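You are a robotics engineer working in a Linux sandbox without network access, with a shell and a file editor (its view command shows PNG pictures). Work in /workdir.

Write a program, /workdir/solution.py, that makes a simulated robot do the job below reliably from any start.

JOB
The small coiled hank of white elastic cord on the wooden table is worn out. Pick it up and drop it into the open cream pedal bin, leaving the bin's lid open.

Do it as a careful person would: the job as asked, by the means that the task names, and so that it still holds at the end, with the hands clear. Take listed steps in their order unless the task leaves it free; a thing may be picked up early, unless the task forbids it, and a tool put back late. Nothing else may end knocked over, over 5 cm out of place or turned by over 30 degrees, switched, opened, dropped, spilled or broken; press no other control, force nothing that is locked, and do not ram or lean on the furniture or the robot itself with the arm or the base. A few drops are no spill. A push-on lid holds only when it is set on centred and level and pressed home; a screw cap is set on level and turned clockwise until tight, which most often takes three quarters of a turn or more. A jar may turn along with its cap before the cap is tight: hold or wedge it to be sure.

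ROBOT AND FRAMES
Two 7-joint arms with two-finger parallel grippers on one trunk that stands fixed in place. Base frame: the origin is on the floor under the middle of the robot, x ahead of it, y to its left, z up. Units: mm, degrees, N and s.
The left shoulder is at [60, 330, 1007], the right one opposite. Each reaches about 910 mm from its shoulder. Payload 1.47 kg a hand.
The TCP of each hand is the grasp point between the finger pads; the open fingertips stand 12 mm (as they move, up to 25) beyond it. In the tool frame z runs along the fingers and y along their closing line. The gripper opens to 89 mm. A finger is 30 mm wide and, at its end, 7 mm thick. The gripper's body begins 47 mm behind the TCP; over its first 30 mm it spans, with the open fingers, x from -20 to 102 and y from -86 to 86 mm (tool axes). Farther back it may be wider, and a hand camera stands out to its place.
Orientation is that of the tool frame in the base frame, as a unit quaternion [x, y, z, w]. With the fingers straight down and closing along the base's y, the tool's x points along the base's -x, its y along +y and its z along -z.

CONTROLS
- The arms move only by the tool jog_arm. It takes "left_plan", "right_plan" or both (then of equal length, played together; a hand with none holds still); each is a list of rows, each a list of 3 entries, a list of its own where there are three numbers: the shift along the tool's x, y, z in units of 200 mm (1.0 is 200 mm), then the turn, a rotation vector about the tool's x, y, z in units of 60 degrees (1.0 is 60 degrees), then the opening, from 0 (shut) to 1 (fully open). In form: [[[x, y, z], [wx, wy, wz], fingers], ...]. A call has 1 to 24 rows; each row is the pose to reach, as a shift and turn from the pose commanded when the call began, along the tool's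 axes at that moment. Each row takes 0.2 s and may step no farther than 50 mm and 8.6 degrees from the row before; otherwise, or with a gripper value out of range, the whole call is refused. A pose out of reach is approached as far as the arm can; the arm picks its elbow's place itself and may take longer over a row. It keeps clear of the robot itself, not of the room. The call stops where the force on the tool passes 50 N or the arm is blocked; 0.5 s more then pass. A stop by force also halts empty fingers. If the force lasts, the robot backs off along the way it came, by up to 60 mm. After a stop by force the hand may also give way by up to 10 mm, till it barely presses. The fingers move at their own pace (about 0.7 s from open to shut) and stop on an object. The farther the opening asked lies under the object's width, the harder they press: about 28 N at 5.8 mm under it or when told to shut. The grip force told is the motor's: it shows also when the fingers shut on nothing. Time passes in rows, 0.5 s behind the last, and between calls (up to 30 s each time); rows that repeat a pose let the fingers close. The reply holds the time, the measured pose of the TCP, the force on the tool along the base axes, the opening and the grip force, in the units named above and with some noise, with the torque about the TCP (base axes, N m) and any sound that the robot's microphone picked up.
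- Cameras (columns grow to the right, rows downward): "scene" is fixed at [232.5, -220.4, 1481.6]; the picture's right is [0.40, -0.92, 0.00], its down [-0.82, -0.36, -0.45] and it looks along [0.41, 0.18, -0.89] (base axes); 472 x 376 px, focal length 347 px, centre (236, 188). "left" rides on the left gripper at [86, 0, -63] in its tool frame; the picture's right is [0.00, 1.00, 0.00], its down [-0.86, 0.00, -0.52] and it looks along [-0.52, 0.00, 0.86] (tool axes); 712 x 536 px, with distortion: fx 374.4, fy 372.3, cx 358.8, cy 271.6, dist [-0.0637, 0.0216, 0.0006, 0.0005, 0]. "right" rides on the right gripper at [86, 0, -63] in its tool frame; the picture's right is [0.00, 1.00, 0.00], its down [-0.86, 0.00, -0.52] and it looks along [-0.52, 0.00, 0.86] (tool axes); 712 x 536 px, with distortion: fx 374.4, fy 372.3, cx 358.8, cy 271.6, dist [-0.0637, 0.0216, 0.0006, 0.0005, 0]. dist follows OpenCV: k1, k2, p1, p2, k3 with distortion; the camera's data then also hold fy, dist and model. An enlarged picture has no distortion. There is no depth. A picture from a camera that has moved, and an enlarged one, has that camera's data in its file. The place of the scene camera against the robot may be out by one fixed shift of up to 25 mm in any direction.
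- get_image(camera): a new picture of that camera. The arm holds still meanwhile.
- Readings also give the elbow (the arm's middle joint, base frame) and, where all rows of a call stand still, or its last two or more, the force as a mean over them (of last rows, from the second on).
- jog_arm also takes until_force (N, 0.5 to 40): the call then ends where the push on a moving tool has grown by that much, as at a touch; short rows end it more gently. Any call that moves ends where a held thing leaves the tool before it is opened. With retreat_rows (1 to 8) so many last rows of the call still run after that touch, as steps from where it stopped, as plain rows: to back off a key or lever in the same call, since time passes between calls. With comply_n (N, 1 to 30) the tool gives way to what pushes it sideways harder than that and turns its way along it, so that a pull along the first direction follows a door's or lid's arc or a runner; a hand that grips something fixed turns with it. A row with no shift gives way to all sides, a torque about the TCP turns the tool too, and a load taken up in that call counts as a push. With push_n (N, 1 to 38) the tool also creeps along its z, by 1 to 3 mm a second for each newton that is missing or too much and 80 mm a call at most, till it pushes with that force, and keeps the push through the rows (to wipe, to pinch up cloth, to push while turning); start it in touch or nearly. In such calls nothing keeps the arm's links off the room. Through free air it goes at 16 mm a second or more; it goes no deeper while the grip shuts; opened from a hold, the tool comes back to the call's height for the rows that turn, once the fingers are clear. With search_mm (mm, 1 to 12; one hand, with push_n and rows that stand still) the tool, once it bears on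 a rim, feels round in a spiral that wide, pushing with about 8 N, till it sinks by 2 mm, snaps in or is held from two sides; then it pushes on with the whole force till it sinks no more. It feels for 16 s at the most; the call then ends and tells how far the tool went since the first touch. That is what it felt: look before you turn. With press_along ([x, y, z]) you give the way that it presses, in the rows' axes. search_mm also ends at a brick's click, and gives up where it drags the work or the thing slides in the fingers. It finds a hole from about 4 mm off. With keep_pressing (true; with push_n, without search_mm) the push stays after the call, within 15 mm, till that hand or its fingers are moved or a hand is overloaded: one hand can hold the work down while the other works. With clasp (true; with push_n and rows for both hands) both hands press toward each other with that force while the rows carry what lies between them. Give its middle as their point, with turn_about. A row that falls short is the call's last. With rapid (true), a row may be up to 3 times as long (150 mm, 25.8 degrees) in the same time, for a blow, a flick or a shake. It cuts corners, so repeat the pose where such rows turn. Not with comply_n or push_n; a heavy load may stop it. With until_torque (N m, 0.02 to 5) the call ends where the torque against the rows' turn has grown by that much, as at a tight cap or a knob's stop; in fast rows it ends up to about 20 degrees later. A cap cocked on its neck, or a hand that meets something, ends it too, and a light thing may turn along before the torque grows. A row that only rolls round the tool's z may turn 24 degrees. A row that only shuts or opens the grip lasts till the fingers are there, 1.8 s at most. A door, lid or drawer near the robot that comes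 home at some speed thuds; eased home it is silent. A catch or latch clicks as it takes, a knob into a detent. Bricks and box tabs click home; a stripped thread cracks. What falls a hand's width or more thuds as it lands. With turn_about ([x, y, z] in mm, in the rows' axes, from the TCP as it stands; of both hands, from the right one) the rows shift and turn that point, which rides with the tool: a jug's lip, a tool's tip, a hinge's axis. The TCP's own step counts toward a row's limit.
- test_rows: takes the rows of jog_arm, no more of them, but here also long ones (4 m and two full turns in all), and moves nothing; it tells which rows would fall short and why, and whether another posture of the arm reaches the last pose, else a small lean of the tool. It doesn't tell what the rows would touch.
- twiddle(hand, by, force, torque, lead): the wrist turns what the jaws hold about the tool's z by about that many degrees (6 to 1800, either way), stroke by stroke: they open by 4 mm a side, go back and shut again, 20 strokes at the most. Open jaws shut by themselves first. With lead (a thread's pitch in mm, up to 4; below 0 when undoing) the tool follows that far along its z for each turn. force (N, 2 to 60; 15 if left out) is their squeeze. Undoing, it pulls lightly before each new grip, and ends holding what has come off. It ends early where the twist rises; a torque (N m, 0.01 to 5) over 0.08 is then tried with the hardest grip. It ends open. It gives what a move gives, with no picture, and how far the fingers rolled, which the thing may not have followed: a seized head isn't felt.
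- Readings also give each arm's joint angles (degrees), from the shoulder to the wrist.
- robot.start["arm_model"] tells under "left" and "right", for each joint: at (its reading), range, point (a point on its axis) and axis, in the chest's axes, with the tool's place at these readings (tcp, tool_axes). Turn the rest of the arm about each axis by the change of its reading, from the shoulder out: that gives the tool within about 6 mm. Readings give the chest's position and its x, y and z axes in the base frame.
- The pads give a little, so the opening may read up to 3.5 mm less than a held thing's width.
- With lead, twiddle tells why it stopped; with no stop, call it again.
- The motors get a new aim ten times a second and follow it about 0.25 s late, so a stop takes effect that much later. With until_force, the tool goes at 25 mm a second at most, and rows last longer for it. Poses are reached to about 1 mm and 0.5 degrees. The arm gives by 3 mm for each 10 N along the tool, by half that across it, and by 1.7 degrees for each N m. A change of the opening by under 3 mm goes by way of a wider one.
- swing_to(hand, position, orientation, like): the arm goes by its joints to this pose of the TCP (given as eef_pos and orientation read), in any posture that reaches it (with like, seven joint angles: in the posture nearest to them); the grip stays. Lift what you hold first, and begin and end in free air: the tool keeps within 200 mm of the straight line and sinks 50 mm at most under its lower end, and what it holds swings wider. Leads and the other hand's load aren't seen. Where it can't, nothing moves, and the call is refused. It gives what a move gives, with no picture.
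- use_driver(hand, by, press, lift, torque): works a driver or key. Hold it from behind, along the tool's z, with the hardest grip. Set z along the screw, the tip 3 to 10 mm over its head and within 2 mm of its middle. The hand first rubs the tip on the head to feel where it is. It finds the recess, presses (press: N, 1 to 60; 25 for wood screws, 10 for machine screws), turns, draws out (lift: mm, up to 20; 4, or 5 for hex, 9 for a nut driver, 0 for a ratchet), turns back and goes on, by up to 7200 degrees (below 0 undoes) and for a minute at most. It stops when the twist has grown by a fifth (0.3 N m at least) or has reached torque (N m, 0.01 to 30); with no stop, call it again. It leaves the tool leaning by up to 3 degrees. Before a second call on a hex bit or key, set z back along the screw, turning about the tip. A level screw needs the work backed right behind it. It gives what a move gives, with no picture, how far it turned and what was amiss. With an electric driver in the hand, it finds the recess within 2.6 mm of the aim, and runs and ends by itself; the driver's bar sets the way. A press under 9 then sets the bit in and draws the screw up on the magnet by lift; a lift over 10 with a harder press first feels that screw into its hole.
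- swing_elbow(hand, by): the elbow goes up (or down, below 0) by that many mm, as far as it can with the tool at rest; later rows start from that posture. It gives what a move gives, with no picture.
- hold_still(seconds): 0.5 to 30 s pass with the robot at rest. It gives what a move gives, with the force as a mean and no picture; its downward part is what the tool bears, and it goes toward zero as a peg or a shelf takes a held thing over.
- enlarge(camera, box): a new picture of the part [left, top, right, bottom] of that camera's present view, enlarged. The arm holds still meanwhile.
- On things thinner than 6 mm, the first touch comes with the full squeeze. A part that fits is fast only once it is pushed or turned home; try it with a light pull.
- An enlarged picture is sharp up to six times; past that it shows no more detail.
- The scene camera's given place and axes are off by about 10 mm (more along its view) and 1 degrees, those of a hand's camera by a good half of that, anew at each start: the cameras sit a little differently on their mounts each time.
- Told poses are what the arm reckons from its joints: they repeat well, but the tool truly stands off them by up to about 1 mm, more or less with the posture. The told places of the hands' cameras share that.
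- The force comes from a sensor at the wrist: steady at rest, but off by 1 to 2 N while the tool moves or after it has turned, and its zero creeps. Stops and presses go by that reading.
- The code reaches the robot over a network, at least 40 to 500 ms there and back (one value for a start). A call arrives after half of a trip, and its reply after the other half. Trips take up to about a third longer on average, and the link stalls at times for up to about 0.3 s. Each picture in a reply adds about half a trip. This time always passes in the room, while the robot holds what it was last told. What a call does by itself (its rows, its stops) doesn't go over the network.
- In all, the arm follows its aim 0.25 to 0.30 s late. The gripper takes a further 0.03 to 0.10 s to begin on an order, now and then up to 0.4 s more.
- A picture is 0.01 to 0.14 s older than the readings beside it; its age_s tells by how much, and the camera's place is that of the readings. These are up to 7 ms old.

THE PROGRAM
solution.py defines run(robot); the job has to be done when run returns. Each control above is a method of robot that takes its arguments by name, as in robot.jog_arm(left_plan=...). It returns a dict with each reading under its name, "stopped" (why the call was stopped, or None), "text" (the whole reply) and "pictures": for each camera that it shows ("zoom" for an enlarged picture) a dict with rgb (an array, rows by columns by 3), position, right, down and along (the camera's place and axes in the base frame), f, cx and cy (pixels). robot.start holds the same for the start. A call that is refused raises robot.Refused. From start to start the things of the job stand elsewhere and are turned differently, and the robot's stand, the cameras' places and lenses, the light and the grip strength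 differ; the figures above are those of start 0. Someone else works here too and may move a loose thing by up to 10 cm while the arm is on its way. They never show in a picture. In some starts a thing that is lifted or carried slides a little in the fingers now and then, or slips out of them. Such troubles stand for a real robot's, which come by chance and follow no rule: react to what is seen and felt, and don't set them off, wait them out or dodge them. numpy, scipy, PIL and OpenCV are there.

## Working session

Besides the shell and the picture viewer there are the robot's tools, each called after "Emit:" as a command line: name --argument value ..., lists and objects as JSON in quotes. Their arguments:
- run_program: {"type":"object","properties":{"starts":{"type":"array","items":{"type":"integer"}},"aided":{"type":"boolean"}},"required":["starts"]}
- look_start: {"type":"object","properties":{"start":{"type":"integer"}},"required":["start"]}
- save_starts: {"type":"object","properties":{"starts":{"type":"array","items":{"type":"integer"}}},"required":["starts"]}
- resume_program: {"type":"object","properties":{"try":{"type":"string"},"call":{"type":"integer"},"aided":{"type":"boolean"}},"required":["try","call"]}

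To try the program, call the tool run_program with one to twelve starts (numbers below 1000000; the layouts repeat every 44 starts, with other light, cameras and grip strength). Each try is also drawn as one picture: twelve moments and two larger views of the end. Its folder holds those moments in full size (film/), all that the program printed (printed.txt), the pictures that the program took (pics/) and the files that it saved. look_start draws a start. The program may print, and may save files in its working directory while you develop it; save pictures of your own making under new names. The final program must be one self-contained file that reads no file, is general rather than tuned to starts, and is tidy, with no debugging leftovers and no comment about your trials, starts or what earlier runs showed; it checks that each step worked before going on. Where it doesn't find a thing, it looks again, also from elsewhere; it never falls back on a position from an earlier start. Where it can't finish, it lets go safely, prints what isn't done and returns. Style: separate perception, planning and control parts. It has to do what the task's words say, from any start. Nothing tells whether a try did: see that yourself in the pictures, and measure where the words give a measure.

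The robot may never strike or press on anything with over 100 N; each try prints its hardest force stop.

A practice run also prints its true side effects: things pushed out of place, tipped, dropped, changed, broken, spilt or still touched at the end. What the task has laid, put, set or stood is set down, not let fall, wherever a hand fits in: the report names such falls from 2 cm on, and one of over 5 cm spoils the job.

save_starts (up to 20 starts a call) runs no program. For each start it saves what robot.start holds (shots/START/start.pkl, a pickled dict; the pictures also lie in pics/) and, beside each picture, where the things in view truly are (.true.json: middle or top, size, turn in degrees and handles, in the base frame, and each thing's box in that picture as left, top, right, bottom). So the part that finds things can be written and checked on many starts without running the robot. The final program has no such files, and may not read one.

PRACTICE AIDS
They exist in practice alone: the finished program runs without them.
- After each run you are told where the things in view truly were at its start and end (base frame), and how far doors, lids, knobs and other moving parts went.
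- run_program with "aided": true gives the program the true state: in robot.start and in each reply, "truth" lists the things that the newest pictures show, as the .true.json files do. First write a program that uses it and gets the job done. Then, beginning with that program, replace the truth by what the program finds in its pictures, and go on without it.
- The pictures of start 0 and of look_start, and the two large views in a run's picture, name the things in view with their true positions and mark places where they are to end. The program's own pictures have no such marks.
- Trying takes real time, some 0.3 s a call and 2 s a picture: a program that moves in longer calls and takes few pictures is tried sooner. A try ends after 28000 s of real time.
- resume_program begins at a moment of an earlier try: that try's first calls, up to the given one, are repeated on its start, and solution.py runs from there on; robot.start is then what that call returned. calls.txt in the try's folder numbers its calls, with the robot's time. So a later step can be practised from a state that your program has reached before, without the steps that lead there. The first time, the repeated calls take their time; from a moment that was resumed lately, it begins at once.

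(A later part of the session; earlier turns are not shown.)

```bash
cd /workdir && ls && for d in runs/059_start*; do echo "== $d"; cat $d/res.txt; done; cat dev/x12.py
```

```text
build.sh
dev
kin.py
mont.py
pics
runs
shots
solution.py
src
start0
summ.py
view
== runs/059_start11
home [650.  220.  749.4] 109.83335647505362
   far moved [-2.  -1.9]
1 (132, 3, 1, 0) s1 z4 F -0 0 0 0 1 2 0 -> 6.8/7 FLAT moved 5
2 (-50, 1.5, 1, 0) s1 z4 F 0 0 0 0 1 2 2 -> 6.4/6 FLAT moved 10
3 (-50, 3, 1, 0) s1 z4 F 0 -0 0 0 2 3 4 -> 8.4/22 FLAT moved 5
4 (62, 3, 1, 0) s1 z4 F -0 0 -0 -0 2 2 4 -> 0.0/22 none moved 5
5 (-50, 2.5, 2.5, 3) s1 z4 F -0 -0 -0 -0 0 1 -0 -> 18.4/25 held 18.4 moved 2
6 (62, 1.5, 1, 0) s1 z4 F 0 0 0 0 2 3 2 -> 24.8/25 held 24.8 moved 1
7 (132, 2.5, 2.5, 3) s1 z4 F -0 -0 -0 0 0 2 2 -> 8.0/20 none moved 2
8 (132, 1.5, 1, 0) s1 z4 F -0 -0 -0 -0 -0 0 0 -> 18.4/28 held 18.4 moved 1
9 (132, 4, 3, 5) s1 z5 F 0 1 2 1 -0 1 -> 6.8/0 none moved 6
10 (-50, 4, 3, 5) s1 z4 F -0 0 0 1 1 1 -0 -> 17.2/25 held 17.2 moved 5
11 (62, 4, 3, 5) s1 z4 F -0 -0 0 1 1 0 1 -> 24.4/26 held 24.4 moved 3
12 (62, 2.5, 2.5, 3) s1 z4 F -0 -0 -0 -0 0 2 4 -> 3.2/0 none moved 4
== runs/059_start23
home [470.  150.  747.8] 111.80339887498948
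   far moved [-2.6  6.6]
1 (132, 3, 1, 0) s1 z4 F 0 0 0 0 1 3 3 -> 6.3/7 FLAT moved 6
2 (-50, 3, 1, 0) s1 z4 F -0 -0 -0 -0 1 3 4 -> 10.5/14 FLAT moved 7
3 (62, 1.5, 1, 0) s1 z4 F 0 0 0 0 0 0 0 -> 25.2/22 held 25.2 moved 2
4 (132, 2.5, 2.5, 3) s1 z4 F 0 -0 0 0 0 2 4 -> 10.8/17 FLAT moved 2
5 (62, 2.5, 2.5, 3) s1 z4 F 0 0 0 1 0 0 0 -> 25.2/21 held 25.2 moved 3
6 (-50, 4, 3, 5) s1 z4 F 0 -0 0 1 2 2 -0 -> 17.7/20 held 17.7 moved 5
7 (62, 3, 1, 0) s1 z4 F 0 0 -0 0 2 4 5 -> 23.1/20 none moved 2
8 (62, 4, 3, 5) s1 z4 F 0 0 0 0 1 3 6 -> 4.5/0 none moved 3
9 (-50, 1.5, 1, 0) s1 z4 F 0 -0 -0 -0 0 1 0 -> 18.3/18 held 18.3 moved 2
10 (132, 4, 3, 5) s1 z5 F 0 0 2 3 3 0 -> 12.9/20 FLAT moved 12
11 (132, 1.5, 1, 0) s1 z4 F 0 0 0 0 0 1 1 -> 6.9/4 FLAT moved 9
12 (-50, 2.5, 2.5, 3) s1 z4 F 0 0 0 -0 0 1 0 -> 18.0/20 held 18.0 moved 4
== runs/059_start67
home [460.   30.  749.8] 117.04699910719626
   far moved [-49.3 -17.3]
   far moved [-2.5  3.6]
2 (132, 1.5, 1, 0) s1 z4 F 0 0 0 0 0 2 0 -> 18.0/24 held 18.0 moved 2
3 (-50, 1.5, 1, 0) s1 z4 F 0 0 0 -0 1 3 3 -> 7.6/22 FLAT moved 5
4 (-50, 3, 1, 0) s1 z4 F 0 -0 0 0 2 4 6 -> 5.6/4 none moved 1
5 (-50, 2.5, 2.5, 3) s1 z4 F 0 0 1 0 2 2 3 -> 8.0/23 FLAT moved 8
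6 (132, 2.5, 2.5, 3) s1 z4 F -0 -0 -0 -0 0 2 4 -> 8.0/20 none moved 1
7 (-50, 4, 3, 5) s1 z4 F -0 -0 0 1 2 2 3 -> 0.0/15 none moved 7
8 (62, 2.5, 2.5, 3) s1 z4 F -1 -0 -1 -0 -0 1 4 -> 4.0/0 none moved 5
9 (132, 3, 1, 0) s1 z4 F 0 0 0 0 1 2 4 -> 9.6/17 FLAT moved 4
10 (62, 4, 3, 5) s1 z4 F -0 -0 -0 -0 0 2 4 -> 3.2/0 none moved 3
11 (62, 1.5, 1, 0) s1 z4 F -0 0 1 0 2 4 6 -> 3.2/0 none moved 1
12 (132, 4, 3, 5) s1 z4 F -0 -0 -0 -0 0 2 4 -> 6.4/18 none moved 4
13 (62, 3, 1, 0) s1 z4 F -0 -0 -0 -0 1 3 4 -> 0.0/0 none moved 2

# ---- experiment: tip the hank upright with one fingertip, then close on its faces
_SH=[]
def _snap(arm,tag):
    v=View(dict(rgb=np.zeros((536,712,3),np.uint8),**_CAM[arm.hand])) if False else None
    r=arm.robot.enlarge(camera=arm.hand,box=_BOX[0])
    _SH.append((tag,r['pictures']['zoom']['rgb'][::2,::2])); _LOG.clear()
_BOX=[None]
def aim_box(view):
    p=view.project(view.tool.carry((0,0,18))); _BOX[0]=[int(p[0]-80),int(p[1]-60),int(p[0]+80),int(p[1]+60)]
def rim_pose(hank,angle,overlap,clear,heading=None):
    out=hank.yaw+hank.side*angle; b=bearing(SHOULDERS['left'],hank.centre)
    if heading is None: heading=b+wrap(out+90-b,180)
    u=level(heading+90); u=u*np.sign(u@level(out)); o=hank.outline-hank.centre
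    a,bb=(o@u).max()-overlap,(o@u).min()-clear; al=o@level(heading)
    return Pose(at_height(hank.centre+u*(a+bb)/2+level(heading)*(al.max()+al.min())/2,hank.ground),heading,0.),a-bb,u
def _exp(robot):
    job=Job(robot); _LOG.clear()
    for arm in job.arms.values(): arm.set_gap(OPEN_GAP); arm.rise()
    job.find_bin(); place=None; hand=None; home=None; S=SHOULDERS['left']; arm=job.arms['left']; hank=None
    cases=list(CASES); np.random.default_rng(int(abs(robot.start['left_eef_pos'][0])*10)).shuffle(cases)
    try:
      for cyc in range(len(CASES)+8):
        if not cases: break
        if hank is None:
            job.hand,job.place=hand,place; hank=job.look_for_hank(); hand=job.hand
            if place is not None: print('   far moved',(hank.centre-place)[:2])
            T=job.terrain=Terrain(job.clouds.values(),job.bin,job.table_height)
            if hand!='left': job.survey('left',hank.centre); hand='left'
        if home is None:
            d=T.depth_in(T.bare).clip(0,150)-(span(T.cells,S)-600).clip(min=0)-1e3*~T.bare; home=T.cells.reshape(-1,3)[d.argmax()]; print('home',home,d.max())
        place=hank.centre
        if span(hank.centre,home)>60:
            c=grasp_costs('left',hank,T); k=np.unravel_index(c.argmin(),c.shape)
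            above=Pose(at_height(hank.centre,hank.ground+45),HEADINGS[k],TILTS[k])
            if job.pick_up(arm,hank,above):
                arm.follow([Pose(at_height(home,above.tip[2]),above.heading,above.tilt)]); job.set_down(arm); place=home
            hank=None; continue
        case=cases[0]; P,g,u=rim_pose(hank,*case[:3])
        way=plan_travel('left',arm.pose,P.raised(45),T) or [P.raised(45)]
        arm.follow(way); hank=find_hank(arm.look(),hank.centre,40)
        if hank is None: continue
        P,g,u=rim_pose(hank,*case[:3],P.heading); arm.follow([P.raised(45)])
        ground=arm.touch_down(); v=arm.look(); aim_box(v)
        hank=ground and find_hank(v,at_height(hank.centre,ground+3.5),40)
        if hank is None: arm.follow([P.raised(45)]); continue
        cases.pop(0); place=hank.centre
        P,g,u=rim_pose(hank,*case[:3],P.heading)
        res=flip(arm,P,g,u,case,f'{cyc}')
        arm.follow([P.raised(25)]); held=arm.holds(); gap=arm.read('finger_gap'); _snap(arm,f'{cyc} up {gap:.1f}')
        arm.follow([P.raised(3)]); arm.set_gap(OPEN_GAP); arm.follow([P.raised(45)]); 
        new=find_hank(arm.look(),hank.centre,70)
        print(cyc,case,f's{hank.side}',res,'FLAT' if held and gap<10 else f'held {gap:.1f}' if held else 'none','moved',new and int(span(new.centre,hank.centre)))
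        hank=new
    except Halt as e: print('halt',e)
    finally: pickle.dump(_SH,open('shots.pkl','wb'))
def flip(arm,P,g,u,case,tag):
    angle,overlap,clear,out=case
    arm.follow([P.raised(12)]); arm.set_gap(g); arm.settle(); arm.follow([P.raised(9)]); arm._jog([arm.aim]*2)
    f0=arm.read('force')[2]; F=[]
    for z in (7,6,5,4):
        arm._jog([P.raised(z).frame]*2); F.append(arm.read('force')[2]-f0)
        if F[-1]>1.5: break
    _snap(arm,f'{tag} {case}')
    for share in (1/3,2/3,1):
        Q=replace(P,tip=P.tip+u*out*share+UP*(z+(0.7-z)*share)); arm._jog([Q.frame]*2); F.append(arm.read('force')[2]-f0)
        if share>.5: _snap(arm,f'F {F[-1]:.1f}')
    arm.set_gap(4); _snap(arm,f'shut {arm.read("finger_gap"):.1f} {arm.read("grip_force"):.0f}')
    return f'z{z} F '+' '.join(f'{f:.0f}' for f in F)+f' -> {arm.read("finger_gap"):.1f}/{arm.read("grip_force"):.0f}'
_run=_exp
_print=print; _OUT=open('res.txt','w')
def print(*a,file=_OUT,flush=True): _print(*a,file=file,flush=True)
CASES=[(a,o,c,s) for a in (132,62,-50) for o,c,s in ((1.5,1,0),(3,1,0),(2.5,2.5,3),(4,3,5))]
```

```bash
cd /workdir; cat build.sh
```

```text
#!/bin/sh
cd /workdir
cat src/*.py > solution.py
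[ "$1" = dbg ] && cat dev/dbg.py >> solution.py
[ -n "$2" ] && cat "$2" >> solution.py
python -m py_compile solution.py && rm -rf __pycache__ && wc -l solution.py
```

```bash
cd /workdir && cat src/0_head.py src/r_arm.py src/s_job.py
```

```text
"""Pick up the hank of elastic cord and drop it into the open pedal bin.

Perception finds the hank, the bin and the relief of the room in the pictures. Planning chooses the
hand, the grasp and the way to the bin. Control moves the arms and checks every step.
Lengths are in mm and angles in degrees, in the robot's base frame unless said otherwise.
"""
from dataclasses import dataclass, replace

import cv2
import numpy as np
from scipy import ndimage
from scipy.spatial import cKDTree
from scipy.spatial.transform import Rotation

# The hank lying flat, about its middle: a loop and a cut tail, tied by a pink band.
HANK_OUTLINE = np.array([
    (-14.6, -6.1), (-2.5, -11.9), (-2.9, -6.7), (-2.2, 0.5), (2.5, -2.9), (7.9, -4.6), (10.6, -3.7), (14.6, 4.6),
    (13.0, 8.0), (8.9, 10.6), (4.0, 11.9), (-0.8, 10.9), (-2.8, 7.7), (-5.3, 6.2), (-5.3, 3.5), (-9.8, 1.1)])
HANK_BAND = np.array([-2.5, 3.8])
HANK_THICKNESS = 7.0
TAIL_NORMAL = 62.0  # closing along this direction lays one pad flat on the cut tail

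BIN_RADIUS = 125.0
BIN_HEIGHT = 345.0
BIN_BOTTOM = 25.0
LID_OFFSET = 148.0  # from the bin's axis to the middle of the upright lid
LID_LEVEL = 474.0
USUAL_TABLE_HEIGHT = 750.0  # only aims the first look

SHOULDERS = {"left": np.array([60.0, 330.0, 1007.0]), "right": np.array([60.0, -330.0, 1007.0])}
SIDES = {"left": 1, "right": -1}
FULL_GAP = 88.9
OPEN_GAP = 55.0
FINGER_WIDTH = 30.0
TIP_OPEN = 22.3  # fingertips beyond the TCP at OPEN_GAP
TIP_SHUT = 25.4  # and when shut on the hank
UP = np.array([0.0, 0.0, 1.0])


# ------------------------------------------------------------------------------------------------ geometry

def wrap(angle, period=360.0):
    return (angle + period / 2) % period - period / 2


def level(angle):
    """Horizontal unit vectors at these angles from the x axis."""
    angle = np.radians(angle)
    return np.stack([np.cos(angle), np.sin(angle), np.zeros_like(angle)], -1)


def bearing(origin, target):
    offset = np.asarray(target) - origin
    return np.degrees(np.arctan2(offset[..., 1], offset[..., 0]))


def span(a, b):
    """Horizontal distance."""
    return np.linalg.norm(np.asarray(a)[..., :2] - np.asarray(b)[..., :2], axis=-1)


def at_height(point, z):
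    return np.array([point[0], point[1], z], float)


def tip_beyond(gap):
    """How far the fingertips stand beyond the TCP at this gap."""
    return np.interp(gap, (25, OPEN_GAP), (TIP_SHUT, TIP_OPEN))


def level_grid(centre, half, step):
    """A square of points on the level of `centre`, with x along the columns and y along the rows."""
    offsets = np.arange(-round(half / step), round(half / step) + 1) * step
    x, y = np.meshgrid(centre[0] + offsets, centre[1] + offsets)
    return np.stack([x, y, np.full(x.shape, float(centre[2]))], -1)


@dataclass
class Frame:
    """An origin and its axes, as columns; that of a tool has the TCP as its origin."""
    origin: np.ndarray
    axes: np.ndarray

    @property
    def inverse(self):
        return Frame(-self.origin @ self.axes, self.axes.T)

    def carry(self, points):
        return self.origin + np.asarray(points, float) @ self.axes.T

    def then(self, inner):
        return Frame(self.carry(inner.origin), self.axes @ inner.axes)


@dataclass
class Pose:
    """A tool pose with a level closing line, or an array of them.

    The fingers end at `tip` when shut and lean from straight down by `tilt` toward `heading`, the camera's side.
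    """
    tip: np.ndarray
    heading: float
    tilt: float

    @property
    def axes(self):
        ahead, tilt = level(self.heading), np.radians(self.tilt)[..., None]
        x, z = ahead * np.cos(tilt) + UP * np.sin(tilt), ahead * np.sin(tilt) - UP * np.cos(tilt)
        return np.stack([x, np.cross(z, x), z], -1)

    @property
    def frame(self):
        return Frame(self.tip - TIP_SHUT * self.axes[..., 2], self.axes)

    def raised(self, by):
        return replace(self, tip=self.tip + by * UP)


# ------------------------------------------------------------------------------------------------- control

FIRM_GRIP = 6.0  # N
GRIP_STIFFNESS = 3.3  # N for each mm that the asked gap lies under the hank's width
SLACK_GRIP = 1.0
GRAZING_FORCE = 0.6
SETTLING_TIME = 1.2


class Halt(Exception):
    """The job can't go on; the message says why."""


def enlarged(robot, camera, view, points):
    """A view of the part of a camera's present view that shows these points, at most six times enlarged."""
    pixels = view.project(points).reshape(-1, 2)
    half = view.size / 2 * np.clip((np.ptp(pixels, axis=0) / view.size).max(), 1 / 6, 1)
    middle = np.clip((pixels.min(0) + pixels.max(0)) / 2, half, view.size - half)
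    reply = robot.enlarge(camera=camera, box=[int(edge) for edge in (*(middle - half), *(middle + half))])
    return View(reply["pictures"]["zoom"], view.tool, view.gap, view.shift)


class Arm:
    """One arm with its gripper and camera."""

    def __init__(self, robot, hand):
        self.robot, self.hand, self.readings = robot, hand, robot.start
        self.aim, self.asked_gap = self.frame, OPEN_GAP
        camera = View(robot.start["pictures"][hand]).frame
        self.tool_in_camera = camera.inverse.then(self.frame)
        self.camera_shift, self.finger_views = np.zeros(3), []

    def read(self, name):
        return np.array(self.readings[f"{self.hand}_{name}"], float)

    @property
    def frame(self):
        return Frame(self.read("eef_pos"), Rotation.from_quat(self.read("orientation")).as_matrix())

    @property
    def pose(self):
        """The pose that the arm aims at; the last joint tells on which turn its heading lies."""
        _, across, along = self.aim.axes.T
        rough = bearing(SHOULDERS[self.hand], self.aim.origin) + SIDES[self.hand] * self.read("joint angles")[6]
        heading = rough + wrap(np.degrees(np.arctan2(across[0], -across[1])) - rough)
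        tilt = np.degrees(np.arctan2(along @ level(heading), -along[2]))
        return Pose(self.aim.carry((0, 0, TIP_SHUT)), heading, tilt)

    def _arrived(self, readings, aim):
        """Take in the outcome of a move and tell whether it reached its aim."""
        self.readings = readings
        arrived = not readings["stopped"] and np.linalg.norm(self.frame.origin - aim.origin) < 10
        self.aim = aim if arrived else self.frame
        return arrived

    def _jog(self, frames, **options):
        steps = [self.aim.inverse.then(frame) for frame in frames]
        rows = [[(step.origin / 200).tolist(), (Rotation.from_matrix(step.axes).as_rotvec(degrees=True) / 60).tolist(),
                 self.asked_gap / FULL_GAP] for step in steps]
        try:
            return self._arrived(self.robot.jog_arm(**{f"{self.hand}_plan": rows}, **options), frames[-1])
        except self.robot.Refused:
            return False

    def settle(self):
        """Let the arm come to rest; later moves are reckoned from where it really is."""
        self.readings = self.robot.hold_still(seconds=SETTLING_TIME)
        self.aim = self.frame

    def follow(self, poses, stride=47.0, **options):
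        """Move through the poses and tell whether the last one was reached."""
        frames = [pose.frame for pose in paced([self.pose, *poses], stride)]
        return all(self._jog(frames[first:first + 24], **options) for first in range(0, len(frames), 24))

    def dash(self, poses):
        """Move briskly through poses that lie a stride apart, the first of them being the present one."""
        return self._jog([pose.frame for pose in [*poses[3:-1:3], poses[-1], poses[-1]]], rapid=True)

    def swing(self, pose):
        """Go through free air to the pose, in an elbow-up posture."""
        side, frame = SIDES[self.hand], pose.frame
        direction = float(bearing(SHOULDERS[self.hand], frame.origin))
        posture = [-side * direction, 15, 0, 105, 0, 55, float(side * wrap(pose.heading - direction))]
        try:
            readings = self.robot.swing_to(hand=self.hand, position=frame.origin.tolist(), like=posture,
                                           orientation=Rotation.from_matrix(frame.axes).as_quat().tolist())
        except self.robot.Refused:
            return self.follow([pose])
        return self._arrived(readings, frame)

    def rise(self, terrain=None):
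        """Go up to the height where the hand is clear of everything."""
        pose = self.pose
        if pose.tip[2] < LOOK_HEIGHT - 20 and not self.follow(plan_rise(self.hand, pose, terrain)):
            raise Halt(f"the {self.hand} hand can't get clear")

    def park(self, terrain=None):
        """Take the hand out of the other one's way and out of the scene camera's view."""
        parked = parking_pose(self.hand)
        if np.linalg.norm(self.pose.tip - parked.tip) > 20:
            self.rise(terrain)
            if not self.swing(parked):
                raise Halt(f"the {self.hand} hand can't be parked")

    def touch_down(self):
        """Sink gently from about the carrying height; return the height of the ground that is felt, or None."""
        self.follow([self.pose.raised(-CARRY_HEIGHT - 24)], stride=3.0, until_force=3)
        if not self.readings["stopped"]:
            return None
        return self.frame.carry((-FINGER_WIDTH / 2, 0, tip_beyond(self.read("finger_gap"))))[2]

    def set_gap(self, gap):
        self.asked_gap = float(gap)
        self._jog([self.aim] * 3)

    def _graze(self, free):
        """Sink in small steps until the fingertips barely touch; `free` is the upward force that is read in the air."""
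        for step, most in ((-0.4, 16), (0.3, 6)):
            for _ in range(most):
                if (self.read("force")[2] - free > GRAZING_FORCE) == (step < 0):
                    break
                self._jog([self.pose.raised(step).frame] * 3)

    def pinch(self, pose, width):
        """From a pose just off the ground, seat something about this wide between the pads and grip it firmly."""
        self.follow([pose])
        self.settle()
        self.follow([pose])
        self.set_gap(width + 10)
        free, gap = self.read("force")[2], width - 1.5
        self._graze(free)
        for _ in range(16):
            self.set_gap(gap + 4)  # small steps would be lost in the gripper's play
            self.set_gap(gap)
            force = self.read("grip_force")
            if self.read("force")[2] - free > 4 * GRAZING_FORCE:
                self.follow([self.pose.raised(0.4)])
            elif force > FIRM_GRIP:
                return True
            gap += np.clip((force - FIRM_GRIP - 1) / GRIP_STIFFNESS, -1.2, 0)
            if self.read("finger_gap") < np.clip(width - 5, 15.5, 21):
                break
        return False

    def holds(self):
        """Whether something is between the pads; a slack grip is read a second time."""
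        if self.read("grip_force") < SLACK_GRIP:
            self._jog([self.aim] * 2)
        return self.read("grip_force") >= SLACK_GRIP

    def look(self, at_rest=True):
        """A picture from the hand's camera, whose place is corrected by the opened fingers that it shows."""
        if at_rest:
            self.settle()
        view = View(self.robot.get_image(camera=self.hand)["pictures"][self.hand], gap=self.read("finger_gap"))
        view.tool = view.frame.then(self.tool_in_camera)
        if abs(view.gap - OPEN_GAP) < 1:
            self.finger_views = self.finger_views[-2:] + [view]
            shift = mounting_error(self.finger_views)
            self.camera_shift = self.camera_shift if shift is None else shift
        view.shift = self.camera_shift
        return view


class Job:
    """The steps of the job, each one checked, and what has been learnt about the room."""
    MOST_ATTEMPTS = 20
    MOST_RELAYS = 3

    def __init__(self, robot):
        self.robot = robot
        self.arms = {hand: Arm(robot, hand) for hand in SHOULDERS}
        self.clouds, self.terrain, self.bin, self.empty_bin = {}, None, None, None
        self.table_height = USUAL_TABLE_HEIGHT
        self.hand, self.place = None, None  # the hand whose turn it is, and where the hank is expected
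        self.relays, self.misses = 0, []

    def do(self):
        for arm in self.arms.values():
            arm.set_gap(OPEN_GAP)
            arm.rise()
        self.find_bin()
        for _ in range(self.MOST_ATTEMPTS):
            hank, plan = self.choose_plan()
            if hank is None or self.attempt(hank, plan):
                return
        raise Halt("the hank could not be held all the way to the bin")

    def choose_plan(self):
        """The hank and a plan for it, after a fresh look at the whole room if need be; neither if it is in the bin."""
        for afresh in (False, True):
            if afresh:
                self.clouds, self.terrain = {}, None
                self.find_bin()
            hank = self.look_for_hank()
            if hank is None:
                return None, None
            self.terrain = Terrain(self.clouds.values(), self.bin, self.table_height)
            missed = [pose for lie, pose in self.misses if lie.lies_as(hank, 10)]
            for tight_spot in (None, hank.centre):
                self.terrain.tight_spot = tight_spot
                plan = plan_job(hank, self.terrain, self.hand, missed, self.relays < self.MOST_RELAYS)
                if plan:
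                    return hank, plan
        raise Halt("neither hand has a free way to the hank and on to the bin")

    def attempt(self, hank, plan):
        """Carry out the plan as far as it works; tell whether the hank ended in the bin."""
        if plan.hand != self.hand:
            self.survey(plan.hand, hank.centre)
        arm, self.hand = self.arms[plan.hand], plan.hand
        if not self.pick_up(arm, hank, plan.poses[0]):
            self.misses.append((hank, plan.poses[0]))
            return False
        if plan.next_hand is None:
            return self.drop(arm, plan)
        self.relay(arm, plan.poses)
        self.hand, self.place, self.relays = plan.next_hand, arm.pose.tip, self.relays + 1
        return False

    def park(self, but=None):
        for hand, arm in self.arms.items():
            if hand != but:
                arm.park(self.terrain)

    def scene(self):
        return View(self.robot.get_image(camera="scene")["pictures"]["scene"])

    def survey(self, hand, target):
        """Take a stereo pair from above the target; return its last view and its surface points."""
        self.park(but=hand)
        arm, (first_pose, second_pose) = self.arms[hand], stereo_poses(hand, target)
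        arm.rise(self.terrain)
        if not arm.swing(first_pose):
            raise Halt(f"the {hand} hand was stopped on its way to look")
        first = arm.look()
        if not arm.follow([second_pose]):
            raise Halt(f"the {hand} hand was stopped while it looked")
        second = arm.look()
        first.shift = second.shift
        points = stereo_points(first, second)
        self.clouds[(hand, *np.round(target[:2] / 100))] = points  # a new look at a place replaces the old one
        return second, points

    def find_bin(self):
        """Check from above what looks like the bin to the scene camera, then search the whole floor ahead."""
        self.park()
        for place in bin_mouths(self.scene(), WORK_MIDDLE, WORK_RADIUS, 0.3)[:3] + SEARCH_PLACES:
            for _ in range(2):
                view, points = self.survey(nearest_hand(place), place)
                found = (confirm_bin(mouth, points) for mouth in bin_mouths(view, place, 400, 0.5))
                self.bin = next(filter(None, found), None)
                if self.bin is None:
                    break
                if span(self.bin.centre, place) < 100:
                    self.empty_bin = self.look_into_bin()
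                    return
                place = self.bin.centre
        raise Halt("the open bin was not found")

    def likely_places(self):
        """Where to look for the hank and with which hand, in turn; ends early if it shows in the bin."""
        if self.place is not None:
            yield self.hand, self.place
            if self.shows_in_bin():
                return
        self.park()
        scene = self.scene()
        for spot, _ in pink_spots(scene, at_height(WORK_MIDDLE, self.table_height), WORK_RADIUS, 6, 0.03):
            hank = find_hank(enlarged(self.robot, "scene", scene, spot), spot, 40)
            if hank:
                yield nearest_hand(hank.centre), hank.centre
        for place in SEARCH_PLACES:
            yield nearest_hand(place), place
        raise Halt("the hank was found neither on the table nor in the bin")

    def look_for_hank(self):
        """The hank, with a hand standing above it, or None if it already lies in the bin."""
        for hand, place in self.likely_places():
            hank = self.survey_hank(hand, at_height(place, self.table_height))
            if hank and span(hank.centre, place) > 100:
                hank = self.survey_hank(hand, hank.centre)
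            if hank:
                if self.terrain is None:
                    self.survey(hand, 0.6 * hank.centre + 0.2 * (SHOULDERS[hand] + self.bin.centre))
                self.hand, self.place = hand, hank.centre
                return hank
        return None

    def survey_hank(self, hand, place):
        """The hank near this place, or None; the first look at it also measures the table's height."""
        view, points = self.survey(hand, place)
        if self.terrain is not None:
            return hank_on_ground(view, levelled(points, self.table_height), place)
        hank = hank_on_ground(view, points, place)
        if hank:
            self.table_height = table_level(points, hank)
        return hank

    def pick_up(self, arm, hank, start):
        """Grasp the hank in the orientation of `start` and lift it; on failure the hand ends open, over the table."""
        def goal(height=0.0):
            return grasp_pose(hank, start.heading, start.tilt).raised(height)

        def sighted(height, tolerance):
            again = find_hank(arm.look(), at_height(hank.centre, height), 40)
            return again if again and again.lies_as(hank, tolerance) else None

        way, expected_ground = plan_travel(arm.hand, arm.pose, goal(CARRY_HEIGHT), self.terrain), hank.ground
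        if not (way and arm.follow(way) and (hank := sighted(hank.centre[2], 25))):
            return False
        above = goal(CARRY_HEIGHT)
        ground = arm.touch_down() if arm.follow([above]) else None
        if ground is not None and (hank := sighted(ground + HANK_THICKNESS / 2, 14)):
            above = goal(CARRY_HEIGHT)
            if arm.pinch(goal(), hank.width(start.heading + 90)):
                self.table_height += ground - expected_ground
                if arm.follow([above]) and arm.holds():
                    return True
        arm.set_gap(OPEN_GAP)
        arm.follow([above])
        return False

    def set_down(self, arm):
        """Lay what the hand still holds on the table below it and come up again with open fingers."""
        above = arm.pose
        if arm.holds():
            arm.touch_down()
        arm.set_gap(OPEN_GAP)
        arm.follow([above])

    def relay(self, arm, poses):
        if not arm.follow(poses[1:]):
            arm.follow(way_back(poses, arm.pose))
        self.set_down(arm)

    def drop(self, arm, plan):
        """Carry the hank to the bin and let it go low over the mouth; tell whether it shows in there.

        The floor is out of reach, so it is crossed briskly: should the hank slip there, it flies on into the bin.
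        """
        poses, (halt, arrival) = plan.poses, plan.crossing
        legs = (lambda: arm.follow(poses[1:halt + 1]), lambda: arm.dash(poses[halt:arrival + 1]),
                lambda: self.bin_still_there(arm) and arm.follow(poses[arrival + 1:]))
        if all(leg() and arm.holds() for leg in legs):
            arm.set_gap(OPEN_GAP)
            landed = band_shows_in(self.bin, self.bin_bottom(arm))
            arm.follow(way_back(poses[arrival:], arm.pose))
            return landed or self.shows_in_bin()
        if arm.holds():
            arm.follow(way_back(poses, arm.pose))
            self.set_down(arm)
            self.find_bin()
        else:
            arm.set_gap(OPEN_GAP)
        return False

    def bin_still_there(self, arm):
        for look, tolerance in ((lambda: arm.look(at_rest=False), 25), (self.scene, 45)):
            mouths = bin_mouths(look(), self.bin.centre, 150, 0.4)
            if mouths:
                return span(mouths[0], self.bin.centre) < tolerance
        return False

    def bin_bottom(self, arm):
        return enlarged(self.robot, arm.hand, arm.look(), level_grid(self.bin.bottom, BIN_RADIUS, BIN_RADIUS))

    def look_into_bin(self):
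        hand = nearest_hand(self.bin.centre)
        self.survey(hand, self.bin.centre)
        return self.bin_bottom(self.arms[hand])

    def shows_in_bin(self):
        """Whether the hank shows from above, by its band or, if the pedal's bar hides that, by its white cord."""
        view = self.look_into_bin()
        return band_shows_in(self.bin, view) or cord_has_come_into(self.bin, self.empty_bin, view)


def run(robot):
    job = Job(robot)
    try:
        job.do()
        print("Done: the hank lies in the bin.")
    except (Halt, robot.Refused) as reason:
        print(f"Not done: putting the hank into the bin, because {reason}.")
    try:
        job.park()
    except (Halt, robot.Refused) as reason:
        print(f"Not done: parking the hands, because {reason}.")
```

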